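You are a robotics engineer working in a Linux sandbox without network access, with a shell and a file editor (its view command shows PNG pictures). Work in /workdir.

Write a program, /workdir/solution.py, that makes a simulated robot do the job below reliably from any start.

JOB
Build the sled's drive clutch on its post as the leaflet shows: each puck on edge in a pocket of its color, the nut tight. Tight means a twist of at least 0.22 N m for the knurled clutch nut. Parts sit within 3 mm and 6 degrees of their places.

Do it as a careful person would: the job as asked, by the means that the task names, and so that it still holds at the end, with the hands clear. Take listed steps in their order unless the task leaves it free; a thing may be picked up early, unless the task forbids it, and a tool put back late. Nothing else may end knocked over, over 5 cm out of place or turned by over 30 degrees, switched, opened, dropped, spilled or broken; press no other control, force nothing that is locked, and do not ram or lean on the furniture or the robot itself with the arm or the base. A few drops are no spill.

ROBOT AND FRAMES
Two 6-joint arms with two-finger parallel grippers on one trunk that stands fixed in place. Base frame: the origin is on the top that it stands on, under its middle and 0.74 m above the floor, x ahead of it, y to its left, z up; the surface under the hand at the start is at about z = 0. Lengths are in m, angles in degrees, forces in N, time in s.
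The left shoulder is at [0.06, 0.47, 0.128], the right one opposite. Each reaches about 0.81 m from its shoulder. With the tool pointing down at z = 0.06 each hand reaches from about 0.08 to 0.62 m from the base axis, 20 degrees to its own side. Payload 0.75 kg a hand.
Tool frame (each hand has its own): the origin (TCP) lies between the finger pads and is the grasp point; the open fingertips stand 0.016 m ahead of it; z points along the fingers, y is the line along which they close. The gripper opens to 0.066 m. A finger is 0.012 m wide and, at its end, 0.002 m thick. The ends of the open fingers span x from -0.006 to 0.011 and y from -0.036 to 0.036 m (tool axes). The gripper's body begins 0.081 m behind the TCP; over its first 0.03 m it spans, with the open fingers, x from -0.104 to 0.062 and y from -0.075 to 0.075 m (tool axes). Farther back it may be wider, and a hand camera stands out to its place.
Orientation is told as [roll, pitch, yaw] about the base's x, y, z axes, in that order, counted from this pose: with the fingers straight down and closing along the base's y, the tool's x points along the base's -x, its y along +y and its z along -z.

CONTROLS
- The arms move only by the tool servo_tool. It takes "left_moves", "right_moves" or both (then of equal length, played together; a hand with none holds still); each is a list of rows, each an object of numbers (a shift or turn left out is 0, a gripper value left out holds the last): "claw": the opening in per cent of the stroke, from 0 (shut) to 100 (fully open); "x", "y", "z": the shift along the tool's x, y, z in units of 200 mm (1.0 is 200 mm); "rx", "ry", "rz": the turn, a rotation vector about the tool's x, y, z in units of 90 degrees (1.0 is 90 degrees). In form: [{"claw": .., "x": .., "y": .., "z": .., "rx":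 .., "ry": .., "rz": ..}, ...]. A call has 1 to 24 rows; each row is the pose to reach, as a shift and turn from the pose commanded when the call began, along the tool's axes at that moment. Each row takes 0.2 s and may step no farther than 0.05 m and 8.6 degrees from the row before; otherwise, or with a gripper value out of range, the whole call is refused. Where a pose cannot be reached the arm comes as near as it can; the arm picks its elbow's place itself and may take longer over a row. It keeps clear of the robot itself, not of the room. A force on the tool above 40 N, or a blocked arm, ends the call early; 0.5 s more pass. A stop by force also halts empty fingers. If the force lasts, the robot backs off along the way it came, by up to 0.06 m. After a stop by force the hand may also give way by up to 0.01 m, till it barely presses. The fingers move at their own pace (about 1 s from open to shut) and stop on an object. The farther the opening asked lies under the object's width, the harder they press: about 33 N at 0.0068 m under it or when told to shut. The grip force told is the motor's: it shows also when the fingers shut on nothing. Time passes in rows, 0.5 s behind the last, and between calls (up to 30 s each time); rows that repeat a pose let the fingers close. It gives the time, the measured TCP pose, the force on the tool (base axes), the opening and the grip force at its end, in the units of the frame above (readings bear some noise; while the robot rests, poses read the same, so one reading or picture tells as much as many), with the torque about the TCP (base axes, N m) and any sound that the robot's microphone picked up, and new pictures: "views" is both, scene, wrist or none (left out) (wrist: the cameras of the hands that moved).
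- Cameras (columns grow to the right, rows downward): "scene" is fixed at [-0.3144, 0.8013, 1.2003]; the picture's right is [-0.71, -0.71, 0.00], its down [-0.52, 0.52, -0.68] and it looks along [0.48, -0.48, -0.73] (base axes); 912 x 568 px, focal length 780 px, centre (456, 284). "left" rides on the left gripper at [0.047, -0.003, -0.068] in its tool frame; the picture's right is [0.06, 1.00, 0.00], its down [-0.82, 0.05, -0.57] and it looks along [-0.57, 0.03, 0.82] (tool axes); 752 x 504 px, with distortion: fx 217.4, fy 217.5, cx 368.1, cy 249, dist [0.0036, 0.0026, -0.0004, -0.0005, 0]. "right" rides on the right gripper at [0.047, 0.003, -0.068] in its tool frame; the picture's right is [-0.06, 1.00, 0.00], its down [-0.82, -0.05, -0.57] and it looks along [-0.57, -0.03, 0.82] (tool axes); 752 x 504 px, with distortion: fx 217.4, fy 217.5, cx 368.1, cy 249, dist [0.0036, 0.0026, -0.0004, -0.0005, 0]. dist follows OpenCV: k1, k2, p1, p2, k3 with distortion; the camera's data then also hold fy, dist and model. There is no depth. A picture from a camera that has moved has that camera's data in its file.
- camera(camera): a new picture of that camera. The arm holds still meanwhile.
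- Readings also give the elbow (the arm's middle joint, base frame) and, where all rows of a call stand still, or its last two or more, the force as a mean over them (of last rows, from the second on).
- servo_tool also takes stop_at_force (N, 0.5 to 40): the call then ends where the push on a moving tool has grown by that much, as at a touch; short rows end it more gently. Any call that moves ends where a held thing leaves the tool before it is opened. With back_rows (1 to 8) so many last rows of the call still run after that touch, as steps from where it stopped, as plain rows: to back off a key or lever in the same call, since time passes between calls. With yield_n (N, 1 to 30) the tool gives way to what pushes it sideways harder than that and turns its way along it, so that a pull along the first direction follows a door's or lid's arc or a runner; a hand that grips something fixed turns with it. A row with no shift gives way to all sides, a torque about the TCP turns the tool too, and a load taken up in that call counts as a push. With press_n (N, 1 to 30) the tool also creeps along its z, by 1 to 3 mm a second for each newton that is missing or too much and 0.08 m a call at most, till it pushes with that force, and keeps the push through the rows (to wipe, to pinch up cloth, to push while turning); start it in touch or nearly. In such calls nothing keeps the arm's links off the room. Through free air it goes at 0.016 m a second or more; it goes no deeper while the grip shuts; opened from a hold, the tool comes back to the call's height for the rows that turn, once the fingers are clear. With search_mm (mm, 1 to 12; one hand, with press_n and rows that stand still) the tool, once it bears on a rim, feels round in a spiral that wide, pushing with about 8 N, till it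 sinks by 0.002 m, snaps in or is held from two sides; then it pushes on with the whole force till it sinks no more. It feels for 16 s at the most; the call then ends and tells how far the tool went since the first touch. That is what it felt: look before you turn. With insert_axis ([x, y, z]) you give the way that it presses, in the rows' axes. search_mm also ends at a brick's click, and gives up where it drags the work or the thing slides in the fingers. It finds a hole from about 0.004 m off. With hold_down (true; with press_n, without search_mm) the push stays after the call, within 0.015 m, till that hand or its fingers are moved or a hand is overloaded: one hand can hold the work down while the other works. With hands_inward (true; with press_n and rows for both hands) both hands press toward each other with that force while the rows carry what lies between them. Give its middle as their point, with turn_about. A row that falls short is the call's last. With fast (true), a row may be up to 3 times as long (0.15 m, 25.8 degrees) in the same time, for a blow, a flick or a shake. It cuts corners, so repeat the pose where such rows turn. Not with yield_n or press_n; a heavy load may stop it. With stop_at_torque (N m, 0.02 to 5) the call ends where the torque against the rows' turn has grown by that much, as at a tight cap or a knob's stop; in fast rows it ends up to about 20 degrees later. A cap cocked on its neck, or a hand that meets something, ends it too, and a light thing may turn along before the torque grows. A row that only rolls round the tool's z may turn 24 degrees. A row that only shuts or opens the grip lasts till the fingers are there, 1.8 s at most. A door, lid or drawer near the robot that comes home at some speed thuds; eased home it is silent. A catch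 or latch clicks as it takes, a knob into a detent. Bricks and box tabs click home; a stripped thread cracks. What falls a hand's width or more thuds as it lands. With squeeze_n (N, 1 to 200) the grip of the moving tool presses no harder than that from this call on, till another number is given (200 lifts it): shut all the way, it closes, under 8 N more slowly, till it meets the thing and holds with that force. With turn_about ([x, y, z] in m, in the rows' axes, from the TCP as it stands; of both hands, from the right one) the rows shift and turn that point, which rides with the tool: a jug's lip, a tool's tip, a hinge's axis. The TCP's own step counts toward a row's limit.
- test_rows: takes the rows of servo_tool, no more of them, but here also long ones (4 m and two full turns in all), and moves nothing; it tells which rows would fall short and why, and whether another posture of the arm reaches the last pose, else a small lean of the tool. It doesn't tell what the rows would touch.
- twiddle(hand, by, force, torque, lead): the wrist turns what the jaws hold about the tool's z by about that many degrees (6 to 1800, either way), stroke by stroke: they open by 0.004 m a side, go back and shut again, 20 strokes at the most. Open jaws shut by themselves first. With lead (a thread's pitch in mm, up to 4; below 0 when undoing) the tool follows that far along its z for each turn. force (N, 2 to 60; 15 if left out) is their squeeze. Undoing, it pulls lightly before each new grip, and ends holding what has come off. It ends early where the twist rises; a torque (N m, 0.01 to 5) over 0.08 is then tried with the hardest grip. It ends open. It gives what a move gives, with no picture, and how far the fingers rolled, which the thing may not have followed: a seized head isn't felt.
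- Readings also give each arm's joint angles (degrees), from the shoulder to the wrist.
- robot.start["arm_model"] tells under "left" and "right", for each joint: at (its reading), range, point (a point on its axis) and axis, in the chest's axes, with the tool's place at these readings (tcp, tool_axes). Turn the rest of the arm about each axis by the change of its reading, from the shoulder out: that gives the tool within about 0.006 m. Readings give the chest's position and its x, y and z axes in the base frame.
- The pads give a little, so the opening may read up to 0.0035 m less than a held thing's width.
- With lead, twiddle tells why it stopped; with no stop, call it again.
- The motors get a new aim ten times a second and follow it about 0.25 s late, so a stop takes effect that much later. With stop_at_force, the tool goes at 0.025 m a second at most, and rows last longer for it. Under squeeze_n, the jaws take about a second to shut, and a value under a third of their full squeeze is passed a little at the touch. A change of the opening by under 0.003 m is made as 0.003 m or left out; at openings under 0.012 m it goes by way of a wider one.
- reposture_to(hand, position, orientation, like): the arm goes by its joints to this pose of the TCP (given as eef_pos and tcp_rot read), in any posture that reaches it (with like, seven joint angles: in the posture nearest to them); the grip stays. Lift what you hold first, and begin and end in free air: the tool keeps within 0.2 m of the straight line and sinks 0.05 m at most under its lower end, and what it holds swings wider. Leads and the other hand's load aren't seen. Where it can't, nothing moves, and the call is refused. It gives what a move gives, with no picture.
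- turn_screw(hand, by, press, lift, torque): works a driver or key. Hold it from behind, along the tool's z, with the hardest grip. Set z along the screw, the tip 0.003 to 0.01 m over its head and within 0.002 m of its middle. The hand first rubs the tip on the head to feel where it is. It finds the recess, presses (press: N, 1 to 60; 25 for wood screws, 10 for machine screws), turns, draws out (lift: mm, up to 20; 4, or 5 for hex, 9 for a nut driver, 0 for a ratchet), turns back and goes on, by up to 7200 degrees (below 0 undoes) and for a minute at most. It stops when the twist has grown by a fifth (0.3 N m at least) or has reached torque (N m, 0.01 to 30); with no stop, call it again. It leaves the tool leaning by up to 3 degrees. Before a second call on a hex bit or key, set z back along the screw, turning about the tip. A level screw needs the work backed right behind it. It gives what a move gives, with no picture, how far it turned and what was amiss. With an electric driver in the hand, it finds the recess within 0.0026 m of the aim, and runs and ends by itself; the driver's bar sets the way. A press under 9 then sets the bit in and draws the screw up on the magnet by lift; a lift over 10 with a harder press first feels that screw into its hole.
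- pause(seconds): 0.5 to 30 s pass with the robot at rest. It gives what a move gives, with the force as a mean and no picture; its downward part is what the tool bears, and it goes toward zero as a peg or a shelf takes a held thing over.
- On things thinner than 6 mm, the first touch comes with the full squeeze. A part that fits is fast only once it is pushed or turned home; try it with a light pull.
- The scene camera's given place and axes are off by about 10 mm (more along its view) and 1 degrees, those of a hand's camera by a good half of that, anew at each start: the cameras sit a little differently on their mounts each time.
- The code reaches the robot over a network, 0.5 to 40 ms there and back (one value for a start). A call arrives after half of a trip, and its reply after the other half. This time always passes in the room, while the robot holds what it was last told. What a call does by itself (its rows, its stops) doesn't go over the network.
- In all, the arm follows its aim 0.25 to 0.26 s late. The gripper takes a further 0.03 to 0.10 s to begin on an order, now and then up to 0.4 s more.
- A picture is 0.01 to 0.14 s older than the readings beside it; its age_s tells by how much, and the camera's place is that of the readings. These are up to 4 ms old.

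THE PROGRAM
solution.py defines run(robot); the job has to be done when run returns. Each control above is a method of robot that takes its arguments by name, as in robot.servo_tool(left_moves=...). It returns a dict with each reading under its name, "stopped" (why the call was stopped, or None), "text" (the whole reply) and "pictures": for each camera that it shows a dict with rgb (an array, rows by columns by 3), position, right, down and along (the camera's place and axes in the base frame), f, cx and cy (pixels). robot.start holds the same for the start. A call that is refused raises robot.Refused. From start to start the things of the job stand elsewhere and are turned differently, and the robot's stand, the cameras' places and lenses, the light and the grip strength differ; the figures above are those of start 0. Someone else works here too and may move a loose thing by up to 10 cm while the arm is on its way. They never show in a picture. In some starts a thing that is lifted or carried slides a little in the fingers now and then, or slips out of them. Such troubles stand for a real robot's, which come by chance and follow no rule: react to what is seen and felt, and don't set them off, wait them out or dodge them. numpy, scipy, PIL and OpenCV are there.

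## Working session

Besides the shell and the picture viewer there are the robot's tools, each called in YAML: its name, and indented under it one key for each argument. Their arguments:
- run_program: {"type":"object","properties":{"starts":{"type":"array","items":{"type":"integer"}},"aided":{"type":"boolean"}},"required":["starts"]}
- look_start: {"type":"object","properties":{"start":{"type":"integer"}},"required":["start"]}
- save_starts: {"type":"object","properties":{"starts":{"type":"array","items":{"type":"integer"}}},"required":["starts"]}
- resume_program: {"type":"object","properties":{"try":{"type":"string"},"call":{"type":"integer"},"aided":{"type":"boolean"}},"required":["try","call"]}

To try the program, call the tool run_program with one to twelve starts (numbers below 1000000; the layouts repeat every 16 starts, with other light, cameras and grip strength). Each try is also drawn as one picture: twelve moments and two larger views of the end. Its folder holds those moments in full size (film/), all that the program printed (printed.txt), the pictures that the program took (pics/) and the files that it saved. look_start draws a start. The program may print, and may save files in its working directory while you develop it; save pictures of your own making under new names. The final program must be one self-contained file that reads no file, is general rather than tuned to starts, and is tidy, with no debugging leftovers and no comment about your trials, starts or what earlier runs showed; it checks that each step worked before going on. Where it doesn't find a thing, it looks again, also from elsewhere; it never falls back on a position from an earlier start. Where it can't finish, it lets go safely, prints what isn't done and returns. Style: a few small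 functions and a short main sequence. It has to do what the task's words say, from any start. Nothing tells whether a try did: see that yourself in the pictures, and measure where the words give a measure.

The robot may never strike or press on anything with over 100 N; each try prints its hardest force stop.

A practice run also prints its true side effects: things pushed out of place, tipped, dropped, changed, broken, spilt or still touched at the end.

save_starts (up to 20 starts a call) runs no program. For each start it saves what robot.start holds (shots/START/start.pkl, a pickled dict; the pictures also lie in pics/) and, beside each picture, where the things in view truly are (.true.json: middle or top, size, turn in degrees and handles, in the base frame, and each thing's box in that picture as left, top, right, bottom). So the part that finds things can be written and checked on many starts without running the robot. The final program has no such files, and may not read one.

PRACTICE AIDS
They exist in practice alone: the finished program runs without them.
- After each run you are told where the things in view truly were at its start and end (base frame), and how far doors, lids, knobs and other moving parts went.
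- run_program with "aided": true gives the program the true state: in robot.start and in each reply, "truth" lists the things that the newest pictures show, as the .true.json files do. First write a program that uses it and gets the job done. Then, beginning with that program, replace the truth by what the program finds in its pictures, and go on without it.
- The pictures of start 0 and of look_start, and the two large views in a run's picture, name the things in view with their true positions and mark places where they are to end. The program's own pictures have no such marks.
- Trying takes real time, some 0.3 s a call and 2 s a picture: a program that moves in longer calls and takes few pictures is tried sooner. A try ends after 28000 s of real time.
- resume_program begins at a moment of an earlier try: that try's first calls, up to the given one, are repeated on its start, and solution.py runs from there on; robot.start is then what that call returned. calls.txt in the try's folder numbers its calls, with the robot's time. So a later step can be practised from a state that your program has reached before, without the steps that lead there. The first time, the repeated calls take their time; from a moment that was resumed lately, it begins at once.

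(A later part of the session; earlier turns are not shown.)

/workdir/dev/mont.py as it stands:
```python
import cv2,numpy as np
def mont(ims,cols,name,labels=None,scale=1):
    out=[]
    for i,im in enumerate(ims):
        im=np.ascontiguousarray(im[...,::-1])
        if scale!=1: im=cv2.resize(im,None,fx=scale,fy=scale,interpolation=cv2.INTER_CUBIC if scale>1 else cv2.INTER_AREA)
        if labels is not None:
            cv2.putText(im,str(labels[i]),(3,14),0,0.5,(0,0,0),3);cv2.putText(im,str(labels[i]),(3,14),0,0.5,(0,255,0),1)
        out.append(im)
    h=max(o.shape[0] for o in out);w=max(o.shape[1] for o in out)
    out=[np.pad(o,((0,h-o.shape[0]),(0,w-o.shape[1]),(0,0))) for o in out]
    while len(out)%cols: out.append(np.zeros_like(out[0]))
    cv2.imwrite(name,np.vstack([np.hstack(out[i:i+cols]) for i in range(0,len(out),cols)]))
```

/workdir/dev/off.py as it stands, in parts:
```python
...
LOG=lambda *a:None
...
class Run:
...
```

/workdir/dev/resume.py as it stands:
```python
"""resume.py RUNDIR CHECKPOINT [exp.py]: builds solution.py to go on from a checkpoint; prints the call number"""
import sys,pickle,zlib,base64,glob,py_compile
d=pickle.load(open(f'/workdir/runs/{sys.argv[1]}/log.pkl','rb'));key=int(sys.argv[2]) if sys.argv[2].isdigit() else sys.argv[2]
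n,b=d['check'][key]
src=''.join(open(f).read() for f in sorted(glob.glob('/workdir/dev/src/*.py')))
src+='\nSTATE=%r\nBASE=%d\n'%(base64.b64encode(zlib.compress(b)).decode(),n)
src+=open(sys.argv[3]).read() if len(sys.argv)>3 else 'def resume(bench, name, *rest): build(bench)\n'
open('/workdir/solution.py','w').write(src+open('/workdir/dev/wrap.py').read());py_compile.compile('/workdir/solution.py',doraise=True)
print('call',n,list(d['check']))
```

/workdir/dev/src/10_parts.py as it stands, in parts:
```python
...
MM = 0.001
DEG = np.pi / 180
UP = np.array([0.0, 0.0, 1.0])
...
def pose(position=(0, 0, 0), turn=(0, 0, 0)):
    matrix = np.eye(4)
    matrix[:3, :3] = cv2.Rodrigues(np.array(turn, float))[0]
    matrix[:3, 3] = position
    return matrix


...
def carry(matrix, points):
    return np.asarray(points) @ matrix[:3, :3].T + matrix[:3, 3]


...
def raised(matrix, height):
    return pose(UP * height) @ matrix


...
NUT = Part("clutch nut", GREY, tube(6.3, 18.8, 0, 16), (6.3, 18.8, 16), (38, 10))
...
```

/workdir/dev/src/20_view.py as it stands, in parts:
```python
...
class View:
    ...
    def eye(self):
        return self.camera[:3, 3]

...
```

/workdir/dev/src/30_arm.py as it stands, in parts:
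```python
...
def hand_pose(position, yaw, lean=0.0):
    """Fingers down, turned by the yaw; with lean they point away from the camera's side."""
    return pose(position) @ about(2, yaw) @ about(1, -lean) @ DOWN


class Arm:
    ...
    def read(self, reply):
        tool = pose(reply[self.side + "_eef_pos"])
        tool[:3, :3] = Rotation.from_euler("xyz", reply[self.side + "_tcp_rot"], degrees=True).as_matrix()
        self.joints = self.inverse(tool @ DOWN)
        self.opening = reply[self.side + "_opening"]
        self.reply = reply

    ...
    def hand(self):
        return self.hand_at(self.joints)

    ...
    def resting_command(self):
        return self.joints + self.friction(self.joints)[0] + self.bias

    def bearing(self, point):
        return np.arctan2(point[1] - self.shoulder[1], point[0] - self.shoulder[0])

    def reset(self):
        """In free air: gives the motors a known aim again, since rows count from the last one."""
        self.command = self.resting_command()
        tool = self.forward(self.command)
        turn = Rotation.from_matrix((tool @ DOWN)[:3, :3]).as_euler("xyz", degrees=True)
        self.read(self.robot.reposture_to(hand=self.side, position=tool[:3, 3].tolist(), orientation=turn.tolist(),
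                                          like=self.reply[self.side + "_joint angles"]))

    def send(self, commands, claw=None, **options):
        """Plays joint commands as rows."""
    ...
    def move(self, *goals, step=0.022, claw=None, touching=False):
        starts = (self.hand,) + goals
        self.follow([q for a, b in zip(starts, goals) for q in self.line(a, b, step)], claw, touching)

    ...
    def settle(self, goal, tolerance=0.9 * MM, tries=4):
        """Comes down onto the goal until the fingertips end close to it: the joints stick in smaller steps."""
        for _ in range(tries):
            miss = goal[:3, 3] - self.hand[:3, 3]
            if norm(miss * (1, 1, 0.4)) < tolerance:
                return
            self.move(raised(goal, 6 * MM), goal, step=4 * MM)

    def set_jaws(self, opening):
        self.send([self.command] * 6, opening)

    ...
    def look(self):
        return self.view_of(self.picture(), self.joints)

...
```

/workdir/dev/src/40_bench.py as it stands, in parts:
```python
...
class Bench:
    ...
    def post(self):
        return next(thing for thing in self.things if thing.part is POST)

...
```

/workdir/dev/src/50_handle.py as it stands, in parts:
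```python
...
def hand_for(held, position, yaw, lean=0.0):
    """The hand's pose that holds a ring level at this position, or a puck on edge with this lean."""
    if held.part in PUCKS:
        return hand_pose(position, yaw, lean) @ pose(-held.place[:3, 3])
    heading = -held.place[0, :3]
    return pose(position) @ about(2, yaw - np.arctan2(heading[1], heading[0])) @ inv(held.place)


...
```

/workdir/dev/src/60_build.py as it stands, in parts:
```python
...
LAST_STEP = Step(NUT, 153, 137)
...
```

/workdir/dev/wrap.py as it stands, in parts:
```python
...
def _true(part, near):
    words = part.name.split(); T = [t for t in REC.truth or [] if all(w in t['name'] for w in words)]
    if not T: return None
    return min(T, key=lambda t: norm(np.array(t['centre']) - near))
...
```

```bash
cd /workdir && grep -v '^    \|File' runs/014_start2/dev.txt | sed -n '/===== 12/,$p' | cut -c1-420; cd dev; python3 - <<'EOF'
from off import *
r=Run(14)
for l in r.log:
    if l[0]=='twiddle': print(l[2]['text'][:1500]); print('--')
print(r.views[-1]['truth'])
EOF
```

```text
  checkpoint ===== 12 call 408 t 962
  seen #11 stepped collar [382.1 -56.8   0. ] m0.78 TRUE [381 -52] z0 tilt0
  gripped left [2.9 0.  8. ] open 32.6 tipz 8.7 lean 20
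  held #12 shift [-0.4  0.1  0.2] turn [ 0.3 -0.3 -0.1] m0.76 open 32.6
  stack #12 [302.4 125.5   1.2] tilt [ 0.2 -0.1] yaw 20.0 m0.64
  sighted [ 16.6 -25. ] z159.5 tilt [0.  0.5] TRUE [ 16. -25.] z159 tilt0
  held #13 shift [-0.  -0.1  0.1] turn [-0.   0.1  0. ] m0.72 open 32.6
  stack #13 [302.7 125.3   1.2] tilt [-0.   0.1] yaw 19.8 m0.62
  sighted [1.  1.6] z137.5 tilt [-0.3  0.1] TRUE [1. 2.] z137 tilt0
  settled [0.5 0.8] z137.3 tilt [0.  0.1] [ 1.4 -2.7  0.5]
  through [-0.4  0.1] z123.6 tilt [-0.1  0. ] TRUE [-1.  0.] z123 tilt0
  held #14 shift [ 0.2  0.1 -0.2] turn [-0.   0.2  0. ] m0.68 open 32.6
  low [ 0.5 -0.7] z113.0 tilt [-0.1  0.1] [-0.5  1.7  5.2]
  stack #15 [303.  125.5   0.5] tilt [ 0.1 -0.2] yaw 20.0 m0.67
  seated #15 stepped collar [ 0.2 -0.6 -0.6] [-0.5  0. ] m0.66 TRUE [300 129] z113 tilt0
  checkpoint ===== 13 call 433 t 1014
  seen #16 clutch cover [537.8 512.8  -0.1] m0.71 TRUE [532 518] z0 tilt0
  gripped left [-1.3  0.   6.4] open 50.8 tipz 6.6 lean 0
  held #17 shift [-0.4  0.2 -0.4] turn [ 0.1 -0.1 -0. ] m0.60 open 50.8
  sighted [ 19.4 -25.6] z160.4 tilt [-0.   0.2] TRUE [ 19. -25.] z159 tilt1
  held #18 shift [-0.  -0.1  0. ] turn [-0.1 -0.1  0. ] m0.59 open 50.8
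  sighted [ 0.6 -0.6] z136.9 tilt [-0.1  0.2] TRUE [-0.  0.] z135 tilt1
  settled [-0.1  0.1] z135.9 tilt [0.  0.2] [ 0.8 -0.7 -5.3]
  through [-0.6 -0.1] z125.0 tilt [-0.2  0.4] TRUE [-1.  0.] z124 tilt1
  held #19 shift [ 0.  -0.   0.1] turn [-0. -0.  0.] m0.56 open 50.8
  low [ 0.  -0.5] z116.8 tilt [-0.2  0.5] [ 1.  -1.2 -1.3]
  stack #20 [303.2 125.3  -0.2] tilt [-0.2 -0.4] yaw 20.0 m0.57
  seated #20 clutch cover [ 0.3 -0.1 -0.1] [ 0.  -0.6] m0.67 TRUE [301 130] z116 tilt0
  checkpoint ===== 14 call 456 t 1059
  seen #21 steel washer [ 468.7 -241.3   17.7] m0.66 TRUE [ 464 -236] z14 tilt0
  gripped right [-0.2  0.  -3.1] open 53.5 tipz 14.7 lean 1
   !! 469 servo_tool stopped in row 22 (right hand): the force on the tool changed by as much as was asked; the commanded pose now  []
  aside right [104.8 -25.1   0.1] got [107.2 -25.2  -0.6] [-0.9  0.2  3.1]
  seen #22 steel washer [107.1 -21.5  -0.2] m0.63 TRUE [106 -18] z0 tilt0
  gripped left [0.7 0.  0.7] open 42.5 tipz 0.6 lean 0
  held #23 shift [ 0.6  0.1 -0.6] turn [ 0.5 -1.7  0. ] m0.69 open 42.5
  stack #23 [302.5 125.4   0.1] tilt [-0.1 -0.4] yaw 20.0 m0.52
  sighted [ 18.2 -23.7] z161.6 tilt [-0.7  1.8] TRUE [ 18. -24.] z161 tilt1
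  held #24 shift [-0.1  0.   0.1] turn [-0.2 -0.4 -0. ] m0.68 open 42.5
  stack #24 [303.6 125.3  -0.1] tilt [-0.  -0.1] yaw 20.0 m0.60
  sighted [-1.3  0.6] z158.4 tilt [-0.5  0.6] TRUE [-1.  1.] z157 tilt1
  settled [ 0.1 -0. ] z157.1 tilt [0.  0.1] [ 3.5 -4.3  2.1]
  through [-0.4 -0.5] z145.5 tilt [-0.   0.1] TRUE [-0. -1.] z144 tilt2
  held #25 shift [-0.2 -0.2  0. ] turn [-1.4  0.5 -0. ] m0.61 open 42.5
  low [-1.   0.5] z135.9 tilt [ 0.  -0.1] [-1.7  1.6 -1.1]
  stack #26 [303.4 125.4  -0.7] tilt [-0.2 -0.6] yaw 20.0 m0.55
  seated #26 steel washer [-0.4 -0.3 -1. ] [-0.5 -0.3] m0.63 TRUE [299 130] z132 tilt0
  seen #27 clutch nut [165.5 -72.1   0.8] m0.56 TRUE [165 -70] z0 tilt0
  gripped left [0.7 0.  5.1] open 37.1 tipz 8.8 lean 0
  checkpoint ===== nut call 505 t 1176
  held #28 shift [-2.6 -0.2  4.5] turn [ 1.  -1.7  0. ] m0.60 open 37.1
  stack #28 [302.6 126.   -0.2] tilt [-0.2 -0.1] yaw 20.0 m0.54
  sighted [ 18.9 -25.8] z152.7 tilt [-0.2  1.8] TRUE [ 18. -24.] z154 tilt0
  held #29 shift [-0.1  0.1  0. ] turn [-0.4 -0.3 -0. ] m0.53 open 37.1
  stack #29 [303.6 125.5  -0.4] tilt [-0.  -0.1] yaw 20.0 m0.64
  sighted [0.3 0.2] z158.0 tilt [-0.6  0.2] TRUE [-0.  1.] z158 tilt2
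  settled [0.3 0.2] z158.0 tilt [-0.6  0.2] [ 2.3 -3.4  0.6]
  checkpoint ===== nut over call 512 t 1188
  low [-0.1 -0.6] z149.0 tilt [-0.2  0.2] [-0.6  0.4 -2.3]
   !! 514 twiddle None ['fingers rolled: 870.0', 'strokes: 6']
  through [-0.2 -0.3] z137.9 tilt [ 2.3 -2.8] TRUE [-0.  0.] z143 tilt0
   !! 516 twiddle None ['fingers rolled: 910.0', 'strokes: 6']
  through [-0.4 -0.6] z136.2 tilt [ 2. -3.] TRUE [-0.  0.] z139 tilt0
   !! 518 twiddle the twist at the wrist rose to the torque asked for ['fingers rolled: 543.0', 'strokes: 6']
  through [-0.8  0.8] z134.4 tilt [ 2.6 -1.4] TRUE [-0.  0.] z136 tilt0
   !! 520 twiddle the twist at the wrist rose to the torque asked for ['fingers rolled: 178.0', 'strokes: 4']
  through [-0.9  1.1] z131.2 tilt [ 3.3 -1.2] TRUE [-0.  0.] z136 tilt0
time: 1254.2
left_eef_pos: [0.3038, 0.1328, 0.1625]
left_tcp_rot: [-3.1, -1.0, 159.3]
left_contact_force: [-0.8, 0.0, -0.4]
left_mean force: [-0.29, 0.07, 0.31]
left_wrist_torque: [0.04, -0.04, 0.0]
left_opening: 0.0661
left_grasp_force: 0.1
left_joint angles: [55.1, 13.6, 0.0, 84.8, -2.1, 84.2, -145.3]
left_elbow: [0.1332, 0.3648, 0.406]
right_eef_pos: [0.2538, -0.4219, 0.2938]
right_tcp_rot: [1.9, 1.5, -0.5]
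right_contact_force: [0.7, 0.2, 0.4]
right_mean force: [0.05, 0.08, -0.22]
right_wrist_torque: [0.03, 0.01, 0.01]
right_opening: 0.0641
right_grasp_force: 0.0
right_joint angles: [11.8, -28.0, 0.0, 104.0, 2.3, 105.0, 12.8]
right_elbow: [-0.026, -0.4881, 0.421]
chest position: [0.0001, 0.0001, 0.128]
chest axes: [[1.0, 0.0, 0.0], [0.0, 1.0, 0.0], [0.0, 0.0, 1.0]]
fingers rolled: 870.0
strokes: 6
--
time: 1320.5
left_eef_pos: [0.3036, 0.1326, 0.1608]
left_tcp_rot: [-3.0, -1.3, 151.9]
left_contact_force: [1.0, -0.5, 0.9]
left_mean force: [-0.02, -0.02, 0.77]
left_wrist_torque: [0.06, 0.0, 0.02]
left_opening: 0.0571
left_grasp_force: 0.0
left_joint angles: [55.1, 13.6, 0.0, 85.1, -2.1, 83.8, -152.8]
left_elbow: [0.1332, 0.3648, 0.406]
right_eef_pos: [0.2538, -0.4219, 0.2937]
right_tcp_rot: [1.9, 1.5, -0.5]
right_contact_force: [-0.9, 0.5, 0.2]
right_mean force: [-0.07, -0.03, -0.05]
right_wrist_torque: [-0.01, 0.01, -0.05]
right_opening: 0.0641
right_grasp_force: 0.2
right_joint angles: [11.8, -28.0, 0.0, 104.0, 2.3, 105.0, 12.8]
right_elbow: [-0.026, -0.4881, 0.421]
chest position: [0.0001, 0.0001, 0.128]
chest axes: [[1.0, 0.0, 0.0], [0.0, 1.0, 0.0], [0.0, 0.0, 1.0]]
fingers rolled: 910.0
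strokes: 6
--
time: 1379.6
left_eef_pos: [0.3031, 0.1328, 0.159]
left_tcp_rot: [-3.0, 1.7, -155.2]
left_contact_force: [-2.1, 0.8, -2.1]
left_mean force: [-1.0, 1.82, -1.4]
left_wrist_torque: [-0.15, -0.02, 0.0]
left_opening: 0.0565
left_grasp_force: 0.2
left_joint angles: [55.3, 13.6, 0.0, 85.4, -2.2, 83.6, -99.6]
left_elbow: [0.1329, 0.3639, 0.4061]
right_eef_pos: [0.2538, -0.4219, 0.2937]
right_tcp_rot: [1.9, 1.5, -0.5]
right_contact_force: [-0.6, 0.1, 0.7]
right_mean force: [0.14, -0.02, -0.02]
right_wrist_torque: [-0.01, -0.03, -0.04]
right_opening: 0.0641
right_grasp_force: 0.0
right_joint angles: [11.8, -28.0, 0.0, 104.0, 2.3, 105.0, 12.8]
right_elbow: [-0.026, -0.4881, 0.421]
chest position: [0.0001, 0.0001, 0.128]
chest axes: [[1.0, 0.0, 0.0], [0.0, 1.0, 0.0], [0.0, 0.0, 1.0]]
fingers rolled: 543.0
strokes: 6
stopped: the twist at the wrist rose to the torque asked for
--
time: 1429.5
left_eef_pos: [0.3036, 0.1325, 0.1558]
left_tcp_rot: [-3.3, 2.4, -133.2]
left_contact_force: [-1.8, 1.6, -1.0]
left_mean force: [-1.15, 1.51, -1.38]
left_wrist_torque: [-0.08, -0.08, -0.01]
left_opening: 0.0659
left_grasp_force: 0.1
left_joint angles: [55.0, 14.6, 0.0, 84.7, -1.7, 84.5, -78.0]
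left_elbow: [0.1359, 0.3611, 0.403]
right_eef_pos: [0.2538, -0.4219, 0.2937]
right_tcp_rot: [1.9, 1.5, -0.5]
right_contact_force: [0.5, -0.7, -0.5]
right_mean force: [0.2, -0.11, 0.0]
right_wrist_torque: [-0.02, 0.01, 0.02]
right_opening: 0.0641
right_grasp_force: 0.1
right_joint angles: [11.8, -28.0, 0.0, 104.0, 2.3, 105.0, 12.8]
right_elbow: [-0.026, -0.4881, 0.421]
chest position: [0.0001, 0.0001, 0.128]
chest axes: [[1.0, 0.0, 0.0], [0.0, 1.0, 0.0], [0.0, 0.0, 1.0]]
fingers rolled: 178.0
strokes: 4
stopped: the twist at the wrist rose to the torque asked for
--
[{'name': 'sliding sheave', 'centre': [0.3, 0.13, 0.088], 'size': [0.15, 0.15, 0.052], 'yaw': -72.0, 'tilt': 0, 'foot_top_z': [0.062, 0.114]}, {'name': 'black spring seat', 'centre': [0.3, 0.129, 0.082], 'size': [0.054, 0.054, 0.004], 'yaw': -38.0, 'tilt': 0, 'foot_top_z': [0.08, 0.084]}, {'name': 'black spring seat', 'centre': [0.299, 0.129, 0.11], 'size': [0.054, 0.054, 0.004], 'yaw': -46.0, 'tilt': 0, 'foot_top_z': [0.108, 0.112]}, {'name': 'yellow clutch spring', 'centre': [0.3, 0.13, 0.096], 'size': [0.051, 0.051, 0.024], 'yaw': 72.0, 'tilt': 0, 'foot_top_z': [0.084, 0.108]}, {'name': 'red clutch puck', 'centre': [0.344, 0.144, 0.094], 'size': [0.028, 0.028, 0.016], 'yaw': 19.0, 'tilt': 90, 'foot_top_z': [0.075, 0.113]}, {'name': 'blue clutch puck', 'centre': [0.31, 0.175, 0.094], 'size': [0.028, 0.028, 0.016], 'yaw': 80.0, 'tilt': 90, 'foot_top_z': [0.075, 0.113]}, {'name': 'red clutch puck', 'centre': [0.266, 0.16, 0.094], 'size': [0.028, 0.028, 0.016], 'yaw': 138.0, 'tilt': 90, 'foot_top_z': [0.076, 0.111]}, {'name': 'blue clutch puck', 'centre': [0.256, 0.116, 0.094], 'size': [0.028, 0.028, 0.016], 'yaw': -163.0, 'tilt': 90, 'foot_top_z': [0.078, 0.109]}, {'name': 'red clutch puck', 'centre': [0.29, 0.084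, 0.094], 'size': [0.028, 0.028, 0.016], 'yaw': -102.0, 'tilt': 90, 'foot_top_z': [0.078, 0.109]}, {'name': 'blue clutch puck', 'centre': [0.334, 0.098, 0.094], 'size': [0.028, 0.028, 0.016], 'yaw': -42.0, 'tilt': 90, 'foot_top_z': [0.079, 0.109]}, {'name': 'stepped steel collar', 'centre': [0.3, 0.13, 0.121], 'size': [0.052, 0.052, 0.018], 'yaw': -7.0, 'tilt': 0, 'foot_top_z': [0.112, 0.131]}, {'name': 'clutch cover', 'centre': [0.301, 0.13, 0.124], 'size': [0.15, 0.15, 0.016], 'yaw': 21.0, 'tilt': 0, 'foot_top_z': [0.116, 0.132]}, {'name': 'steel clutch washer', 'centre': [0.299, 0.13, 0.134], 'size': [0.044, 0.044, 0.004], 'yaw': -103.0, 'tilt': 0, 'foot_top_z': [0.132, 0.136]}, {'name': 'knurled clutch nut', 'centre': [0.3, 0.13, 0.144], 'size': [0.038, 0.038, 0.016], 'yaw': -168.0, 'tilt': 0, 'foot_top_z': [0.136, 0.152]}, {'name': 'clutch leaflet', 'centre': [0.606, 0.11, 0.133], 'size': [0.42, 0.193, 0.265], 'yaw': -89.0, 'tilt': 0, 'foot_top_z': [0.0, 0.265]}, {'name': 'cracked wheel', 'centre': [0.4, -0.47, 0.022], 'size': [0.131, 0.131, 0.044], 'yaw': -90.0, 'tilt': 0, 'foot_top_z': [0.0, 0.044]}]
```

View /workdir/runs/014_start2/film.png

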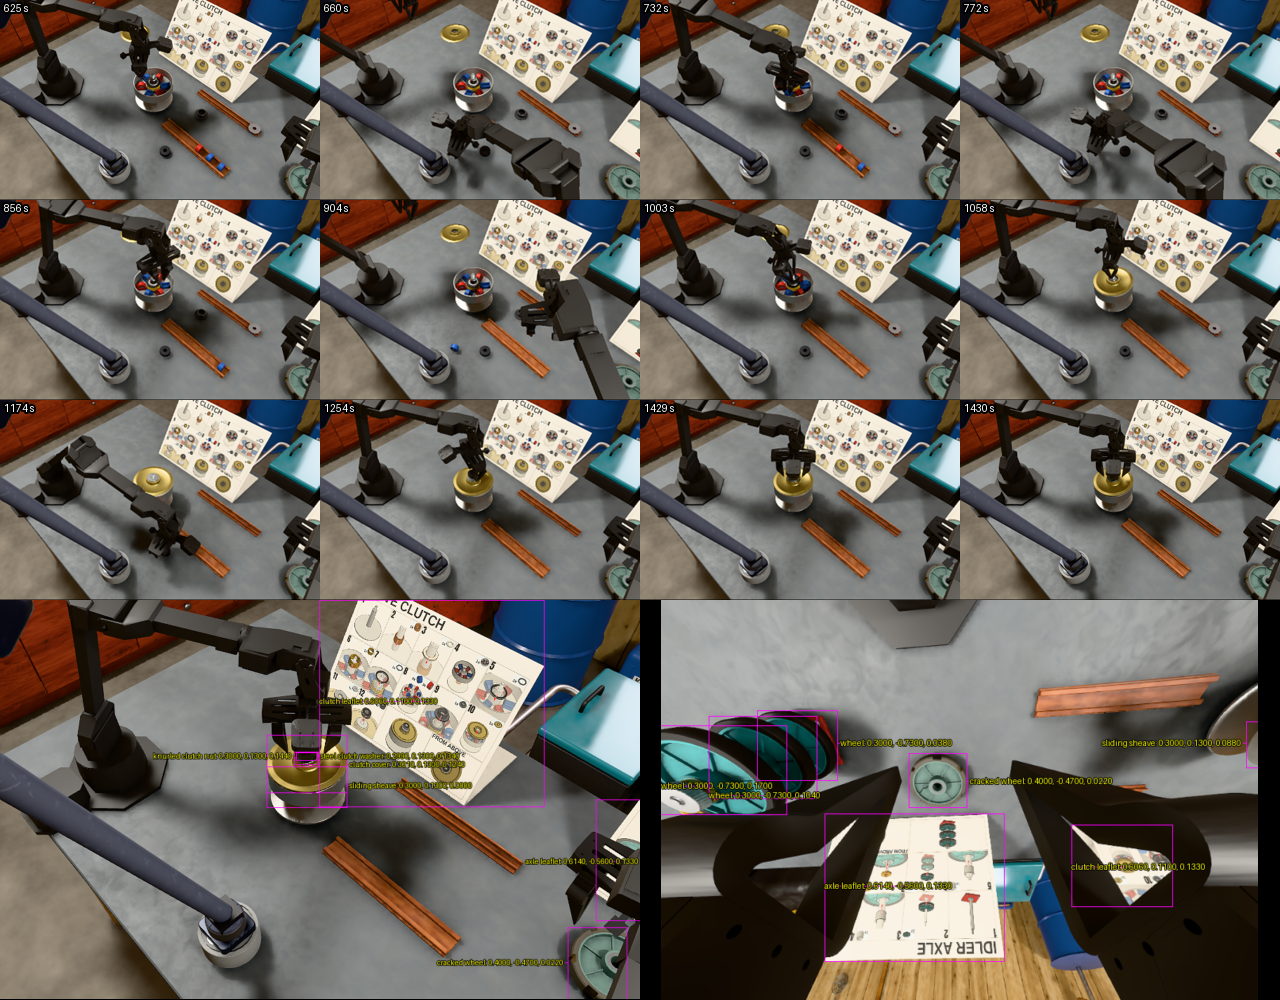

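```bash
cd /workdir/dev && python3 - <<'EOF'
from off import *
r=Run(14)
for v in r.views[-6:]:
    print(v['n'],[(t['name'][:8],t['yaw'],t['foot_top_z'][0]) for t in v['truth'] if any(w in t['name'] for w in('nut','steel clutch','cover'))], np.degrees(v['joints']).round(1))
EOF
cat > exp4.py <<'EOF'
def resume(bench, name, held):
    arm = bench.left
    def nut():
        arm.look(); t = _true(NUT, bench.post.spot)
        return 'nut', t and (t['yaw'], t['foot_top_z'], t['tilt']), 'tip', arm.hand[:3, 3] * 1000 - bench.post.spot * 1000, 'roll %.1f' % (arm.joints[5] / DEG), 'tq', arm.reply['left_wrist_torque']
    yaw = arm.bearing(bench.post.spot)
    at = lambda h: hand_for(held, bench.post.place[:3, 3] + UP * h, yaw)
    arm.move(at(LAST_STEP.rim - 6 * MM), step=1.5 * MM, touching=True)
    LOG('x', *nut())
    for k in range(5):
        r = arm.robot.twiddle(hand="left", by=1800, force=15, torque=0.1, lead=2); arm.read(r)
        LOG('tw', r['stopped'], *nut())
        if r['stopped']: break
    LOG("checkpoint", bench, "snug", held)
    for tq in (0.15, 0.22, 0.3, 0.3, 0.4, 0.5, 0.7, 1.0):
        r = arm.robot.twiddle(hand="left", by=180, force=15, torque=tq, lead=0.01); arm.read(r)
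        LOG('tw', tq, r['stopped'], *nut())
EOF
cd .. && python3 dev/resume.py 014_start2 "nut over" dev/exp4.py
```

```text
509 [('clutch c', 24.0, 0.116), ('steel cl', -99.0, 0.132), ('knurled ', -27.0, 0.154)] [-54.7  30.2  62.7   1.6  88.3  -1.4]
512 [('clutch c', 24.0, 0.116), ('steel cl', -99.0, 0.132), ('knurled ', -27.0, 0.158)] [-55.2  24.8  69.7   2.5  88.   -2. ]
515 [('clutch c', 24.0, 0.116), ('steel cl', -99.0, 0.132), ('knurled ', -167.0, 0.143)] [-55.1  24.8  73.6   2.   84.2 145.4]
517 [('clutch c', 24.0, 0.116), ('steel cl', -99.0, 0.132), ('knurled ', 5.0, 0.139)] [-55.2  24.8  73.9   2.1  83.8 152.7]
519 [('clutch c', 23.0, 0.116), ('steel cl', -100.0, 0.132), ('knurled ', -146.0, 0.136)] [-55.3  24.9  74.2   2.2  83.6  99.6]
521 [('clutch c', 21.0, 0.116), ('steel cl', -103.0, 0.132), ('knurled ', -168.0, 0.136)] [-55.   25.8  73.5   1.7  84.4  77.9]
call 512 [10, 11, 12, 13, 14, 'nut', 'nut over']
```

resume_program:
  try: "014_start2"
  call: 512
  aided: true

```text
start 2: the program ran to its end; ended at 1457 s after 24 calls; force stops 0; side effects: clutch nut is still touched; picture: runs/015_start2/film.png
truly, at the start (base frame, m): bronze bushing middle [0.15, 0.157, 0.011], turned -39.0 degrees; white thrust washer middle [0.465, -0.005, 0.016], turned -90.0 degrees; sliding sheave middle [0.327, 0.397, 0.026], turned -27.0 degrees; black spring seat middle [0.465, -0.08, 0.016], turned -90.0 degrees; black spring seat middle [0.465, -0.155, 0.016], turned -90.0 degrees; yellow clutch spring middle [0.173, 0.045, 0.012], turned 29.0 degrees; red clutch puck middle [0.255, -0.005, 0.019], turned -180.0 degrees; blue clutch puck middle [0.255, -0.101, 0.019], turned -180.0 degrees; red clutch puck middle [0.255, -0.053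, 0.019], turned -180.0 degrees; blue clutch puck middle [0.255, -0.197, 0.019], turned -180.0 degrees; red clutch puck middle [0.255, -0.149, 0.019], turned -180.0 degrees; blue clutch puck middle [0.255, -0.245, 0.019], turned -180.0 degrees; stepped steel collar middle [0.381, -0.052, 0.009], turned -8.0 degrees; clutch cover middle [0.532, 0.518, 0.008], turned 83.0 degrees; steel clutch washer middle [0.464, -0.236, 0.016], turned -92.0 degrees; knurled clutch nut middle [0.165, -0.07, 0.008], turned -51.0 degrees
truly, at the end (base frame, m): sliding sheave middle [0.3, 0.13, 0.088], turned -72.0 degrees; clutch cover middle [0.301, 0.13, 0.124], turned 21.0 degrees; steel clutch washer middle [0.299, 0.13, 0.134], turned -102.0 degrees; knurled clutch nut middle [0.3, 0.13, 0.144], turned -141.0 degrees; clutch leaflet middle [0.606, 0.11, 0.133], turned -89.0 degrees; cracked wheel middle [0.4, -0.47, 0.022], turned -90.0 degrees; wheel middle [0.3, -0.73, 0.17], turned -90.0 degrees; wheel middle [0.3, -0.73, 0.104], turned -90.0 degrees; wheel middle [0.3, -0.73, 0.038], turned -90.0 degrees; axle leaflet middle [0.614, -0.56, 0.133], turned -90.0 degrees
cpu 1 calls 536 time 1457 checkpoint ['snug']
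```

```bash
cd /workdir && cut -c1-300 runs/015_start2/dev.txt
```

```text
  x nut (-27.0, [0.148, 0.166], 2) tip [ -0.9   0.7 157.5] roll -1.9 tq [-0.05, 0.03, -0.03]
   !! 515 twiddle None ['fingers rolled: 870.0', 'strokes: 6']
  tw None nut (-168.0, [0.143, 0.159], 0) tip [  0.8   0.7 144.7] roll 145.9 tq [-0.15, -0.06, 0.04]
   !! 517 twiddle None ['fingers rolled: 900.0', 'strokes: 6']
  tw None nut (14.0, [0.139, 0.155], 0) tip [  3.2  -0.8 145.1] roll 143.4 tq [-0.03, -0.03, 0.02]
   !! 519 twiddle the twist at the wrist rose to the torque asked for ['fingers rolled: 442.0', 'strokes: 5']
  tw the twist at the wrist rose to the torque asked for nut (-105.0, [0.136, 0.152], 0) tip [ -1.8   3.9 140. ] roll 23.5 tq [-0.16, -0.07, -0.02]
  checkpoint ===== snug call 520 t 1377
   !! 521 twiddle the twist at the wrist rose to the torque asked for ['fingers rolled: 0.0', 'strokes: 2']
  tw 0.15 the twist at the wrist rose to the torque asked for nut (-110.0, [0.136, 0.152], 0) tip [ -1.1   4.  140.3] roll 35.2 tq [-0.1, -0.07, -0.01]
   !! 523 twiddle the twist at the wrist rose to the torque asked for ['fingers rolled: 8.0', 'strokes: 2']
  tw 0.22 the twist at the wrist rose to the torque asked for nut (-131.0, [0.136, 0.152], 0) tip [ -0.    3.1 140.8] roll 61.9 tq [-0.06, -0.09, -0.01]
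   !! 525 twiddle the twist at the wrist rose to the torque asked for ['fingers rolled: 45.0', 'strokes: 2']
  tw 0.3 the twist at the wrist rose to the torque asked for nut (-135.0, [0.136, 0.152], 0) tip [ -0.3   5.  141.3] roll 47.3 tq [-0.11, -0.03, -0.04]
   !! 527 twiddle the grip shut on nothing ['fingers rolled: 61.0', 'strokes: 2']
  tw 0.3 the grip shut on nothing nut (-141.0, [0.136, 0.152], 0) tip [ 24.7  -2.3 145.4] roll 127.6 tq [-0.07, -0.05, -0.02]
   !! 529 twiddle the jaws are shut, and hold nothing ['fingers rolled: 0.0', 'strokes: 0']
  tw 0.4 the jaws are shut, and hold nothing nut (-141.0, [0.136, 0.152], 0) tip [ 24.7  -2.3 145.4] roll 127.6 tq [-0.03, -0.02, 0.03]
   !! 531 twiddle the jaws are shut, and hold nothing ['fingers rolled: 0.0', 'strokes: 0']
  tw 0.5 the jaws are shut, and hold nothing nut (-141.0, [0.136, 0.152], 0) tip [ 24.7  -2.3 145.4] roll 127.6 tq [0.0, -0.01, 0.0]
   !! 533 twiddle the jaws are shut, and hold nothing ['fingers rolled: 0.0', 'strokes: 0']
  tw 0.7 the jaws are shut, and hold nothing nut (-141.0, [0.136, 0.152], 0) tip [ 24.7  -2.3 145.4] roll 127.6 tq [-0.05, 0.03, 0.0]
   !! 535 twiddle the jaws are shut, and hold nothing ['fingers rolled: 0.0', 'strokes: 0']
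  tw 1.0 the jaws are shut, and hold nothing nut (-141.0, [0.136, 0.152], 0) tip [ 24.7  -2.2 145.4] roll 127.7 tq [0.01, -0.02, 0.03]
```

```bash
cd /workdir/dev && cat > exp5.py <<'EOF'
def resume(bench, name, held):
    arm = bench.left
    def nut():
        arm.look(); t = _true(NUT, bench.post.spot)
        return 'nut', t and t['yaw'], 'axis', carry(arm.hand, (-.003, 0, 0)) * 1000 - bench.post.spot * 1000, 'roll %.1f cmd %.1f' % (arm.joints[5] / DEG, arm.command[5] / DEG), 'tq', arm.reply['left_wrist_torque'], 'F', arm.reply['left_contact_force'], 'open %.1f' % (arm.opening * 1000), arm.reply['left_grasp_force']
    arm.command = arm.resting_command(); arm.reset()
    LOG('x', *nut())
    arm.move(raised(arm.hand, .03), step=5 * MM, claw=.056)
    yaw = arm.bearing(bench.post.spot) + 40 * DEG
    at = lambda h: hand_pose(bench.post.place[:3, 3] + UP * h, yaw) @ pose((3 * MM, 0, 0))
    arm.move(at(.17)); arm.move(at(.14), step=4 * MM); arm.settle(at(.139))
    LOG('x', *nut())
    arm.set_jaws(0)
    LOG('x', *nut())
    for k in range(26):
        c = arm.command.copy()
        arm.send([c + np.eye(6)[5] * a * DEG for a in (1, 2, 3, 4, 4, 4, 4)])
        LOG('x', *nut())
EOF
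cd .. && python3 dev/resume.py 015_start2 snug dev/exp5.py
```

```text
call 520 ['snug']
```

resume_program:
  try: "015_start2"
  call: 520
  aided: true

```text
start 2: the program ran to its end; ended at 1448 s after 64 calls; force stops 0; side effects: clutch nut is still touched; picture: runs/016_start2/film.png
truly, at the start (base frame, m): bronze bushing middle [0.15, 0.157, 0.011], turned -39.0 degrees; white thrust washer middle [0.465, -0.005, 0.016], turned -90.0 degrees; sliding sheave middle [0.327, 0.397, 0.026], turned -27.0 degrees; black spring seat middle [0.465, -0.08, 0.016], turned -90.0 degrees; black spring seat middle [0.465, -0.155, 0.016], turned -90.0 degrees; yellow clutch spring middle [0.173, 0.045, 0.012], turned 29.0 degrees; red clutch puck middle [0.255, -0.005, 0.019], turned -180.0 degrees; blue clutch puck middle [0.255, -0.101, 0.019], turned -180.0 degrees; red clutch puck middle [0.255, -0.053, 0.019], turned -180.0 degrees; blue clutch puck middle [0.255, -0.197, 0.019], turned -180.0 degrees; red clutch puck middle [0.255, -0.149, 0.019], turned -180.0 degrees; blue clutch puck middle [0.255, -0.245, 0.019], turned -180.0 degrees; stepped steel collar middle [0.381, -0.052, 0.009], turned -8.0 degrees; clutch cover middle [0.532, 0.518, 0.008], turned 83.0 degrees; steel clutch washer middle [0.464, -0.236, 0.016], turned -92.0 degrees; knurled clutch nut middle [0.165, -0.07, 0.008], turned -51.0 degrees
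truly, at the end (base frame, m): sliding sheave middle [0.3, 0.13, 0.088], turned -103.0 degrees; clutch cover middle [0.301, 0.13, 0.124], turned -13.0 degrees; steel clutch washer middle [0.3, 0.131, 0.134], turned -141.0 degrees; knurled clutch nut middle [0.3, 0.13, 0.144], turned 177.0 degrees; clutch leaflet middle [0.606, 0.11, 0.133], turned -89.0 degrees; cracked wheel middle [0.4, -0.47, 0.022], turned -90.0 degrees; wheel middle [0.3, -0.73, 0.17], turned -90.0 degrees; wheel middle [0.3, -0.73, 0.104], turned -90.0 degrees; wheel middle [0.3, -0.73, 0.038], turned -90.0 degrees; axle leaflet middle [0.614, -0.56, 0.133], turned -90.0 degrees
cpu 1 calls 584 time 1448 checkpoint []
```

```bash
cd /workdir && cut -c1-300 runs/016_start2/dev.txt
```

```text
  x nut -105.0 axis [ -1.3   1.4 140.1] roll 23.5 cmd 23.8 tq [0.1, 0.04, 0.03] F [1.8, -4.4, 1.2] open 56.5 0.1
  x nut -105.0 axis [ -0.7  -0.1 139.4] roll -41.2 cmd -41.3 tq [0.07, 0.14, -0.01] F [1.4, -0.6, 0.9] open 56.5 0.1
  x nut -105.0 axis [ -0.3   0.  139.3] roll -41.3 cmd -41.3 tq [0.34, 0.0, 0.0] F [1.5, -2.5, -0.4] open 36.9 33.3
  x nut -109.0 axis [ -0.3   0.  139.3] roll -37.8 cmd -37.3 tq [0.3, -0.11, 0.14] F [-1.2, 0.7, -0.2] open 36.9 32.8
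  x nut -112.0 axis [ -0.4  -0.1 139.3] roll -34.0 cmd -33.3 tq [-0.29, 0.1, 0.1] F [-1.5, 2.4, -0.3] open 36.9 32.9
  x nut -116.0 axis [ -0.4  -0.1 139.2] roll -30.0 cmd -29.3 tq [-0.04, 0.04, 0.11] F [-2.1, 0.0, -0.2] open 36.9 32.7
  x nut -120.0 axis [ -0.4  -0.2 139.3] roll -26.4 cmd -25.3 tq [-0.27, -0.03, 0.1] F [-1.9, 3.0, -1.1] open 36.9 33.1
  x nut -124.0 axis [ -0.4  -0.2 139.2] roll -22.2 cmd -21.3 tq [0.33, 0.0, 0.16] F [1.0, -1.9, 4.5] open 36.9 33.1
  x nut -128.0 axis [ -0.5  -0.3 139.2] roll -18.4 cmd -17.3 tq [-0.18, 0.3, 0.13] F [-0.4, 1.4, 0.1] open 36.9 32.8
  x nut -132.0 axis [ -0.5  -0.3 139.2] roll -14.2 cmd -13.3 tq [-0.03, 0.3, 0.2] F [1.2, -0.3, 4.0] open 36.9 32.9
  x nut -134.0 axis [ -0.8  -0.2 139.2] roll -10.5 cmd -9.3 tq [-0.11, 0.29, 0.18] F [-0.3, 1.8, -0.7] open 36.9 33.0
  x nut -136.0 axis [ -0.7  -0.3 139.3] roll -6.2 cmd -5.3 tq [-0.09, 0.23, 0.18] F [0.0, 1.5, 1.7] open 36.7 32.4
  x nut -136.0 axis [ -0.9  -0.2 139.3] roll -2.1 cmd -1.3 tq [-0.16, -0.04, 0.07] F [-2.8, 2.7, 0.1] open 36.5 31.9
  x nut -137.0 axis [ -0.7  -0.6 139.3] roll 1.6 cmd 2.7 tq [0.26, -0.13, 0.13] F [0.4, -0.7, 0.5] open 36.5 31.5
  x nut -140.0 axis [ -0.9  -0.5 139.3] roll 5.7 cmd 6.7 tq [0.05, -0.11, 0.21] F [-2.7, 3.3, -0.5] open 36.5 31.8
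  x nut -144.0 axis [ -0.9  -0.5 139.3] roll 9.4 cmd 10.7 tq [-0.09, 0.27, 0.23] F [-0.1, 1.3, 0.2] open 36.5 32.3
  x nut -148.0 axis [ -1.   -0.5 139.3] roll 13.3 cmd 14.7 tq [0.09, 0.11, 0.27] F [-0.3, 0.6, 0.3] open 36.5 31.4
  x nut -151.0 axis [ -1.   -0.5 139.3] roll 17.4 cmd 18.7 tq [0.15, 0.29, 0.28] F [1.1, -2.7, 4.3] open 36.5 31.7
  x nut -155.0 axis [ -1.2  -0.2 139.3] roll 21.6 cmd 22.7 tq [0.24, -0.12, 0.29] F [-0.5, -0.6, 2.3] open 36.7 32.0
  x nut -158.0 axis [ -1.2  -0.2 139.3] roll 25.2 cmd 26.7 tq [0.05, 0.24, 0.32] F [0.7, -0.6, 0.4] open 36.7 31.9
  x nut -162.0 axis [ -1.2  -0.1 139.3] roll 29.0 cmd 30.7 tq [0.02, 0.27, 0.32] F [0.0, -0.8, 1.6] open 36.7 32.1
  x nut -165.0 axis [ -1.2  -0.1 139.2] roll 33.0 cmd 34.7 tq [0.1, 0.29, 0.35] F [0.5, 0.1, 0.8] open 36.7 32.2
  x nut -169.0 axis [ -1.2   0.1 139.2] roll 36.9 cmd 38.7 tq [-0.05, -0.12, 0.39] F [-2.7, 3.8, 1.1] open 36.7 31.7
  x nut -172.0 axis [ -1.2   0.2 139.2] roll 41.1 cmd 42.7 tq [-0.09, -0.11, 0.35] F [-3.9, 2.6, 0.7] open 36.7 32.5
  x nut -175.0 axis [ -1.    0.6 139.1] roll 44.9 cmd 46.7 tq [-0.03, 0.23, 0.38] F [-2.0, 3.5, 0.0] open 36.7 32.8
  x nut -178.0 axis [ -0.8   1.1 139.1] roll 49.0 cmd 50.7 tq [0.04, -0.12, 0.42] F [-1.3, 4.0, -0.1] open 36.9 32.0
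  x nut 180.0 axis [ -0.5   1.7 139.2] roll 53.3 cmd 54.7 tq [-0.15, -0.32, 0.39] F [-5.1, 6.6, 0.0] open 37.1 32.8
  x nut 178.0 axis [ -0.2   2.3 139.1] roll 57.5 cmd 58.7 tq [-0.09, -0.22, 0.33] F [-4.2, 6.7, -0.1] open 37.1 33.0
  x nut 177.0 axis [  0.2   3.1 139.1] roll 61.7 cmd 62.7 tq [0.2, 0.12, 0.22] F [-0.5, 2.2, 4.8] open 36.7 32.4
```

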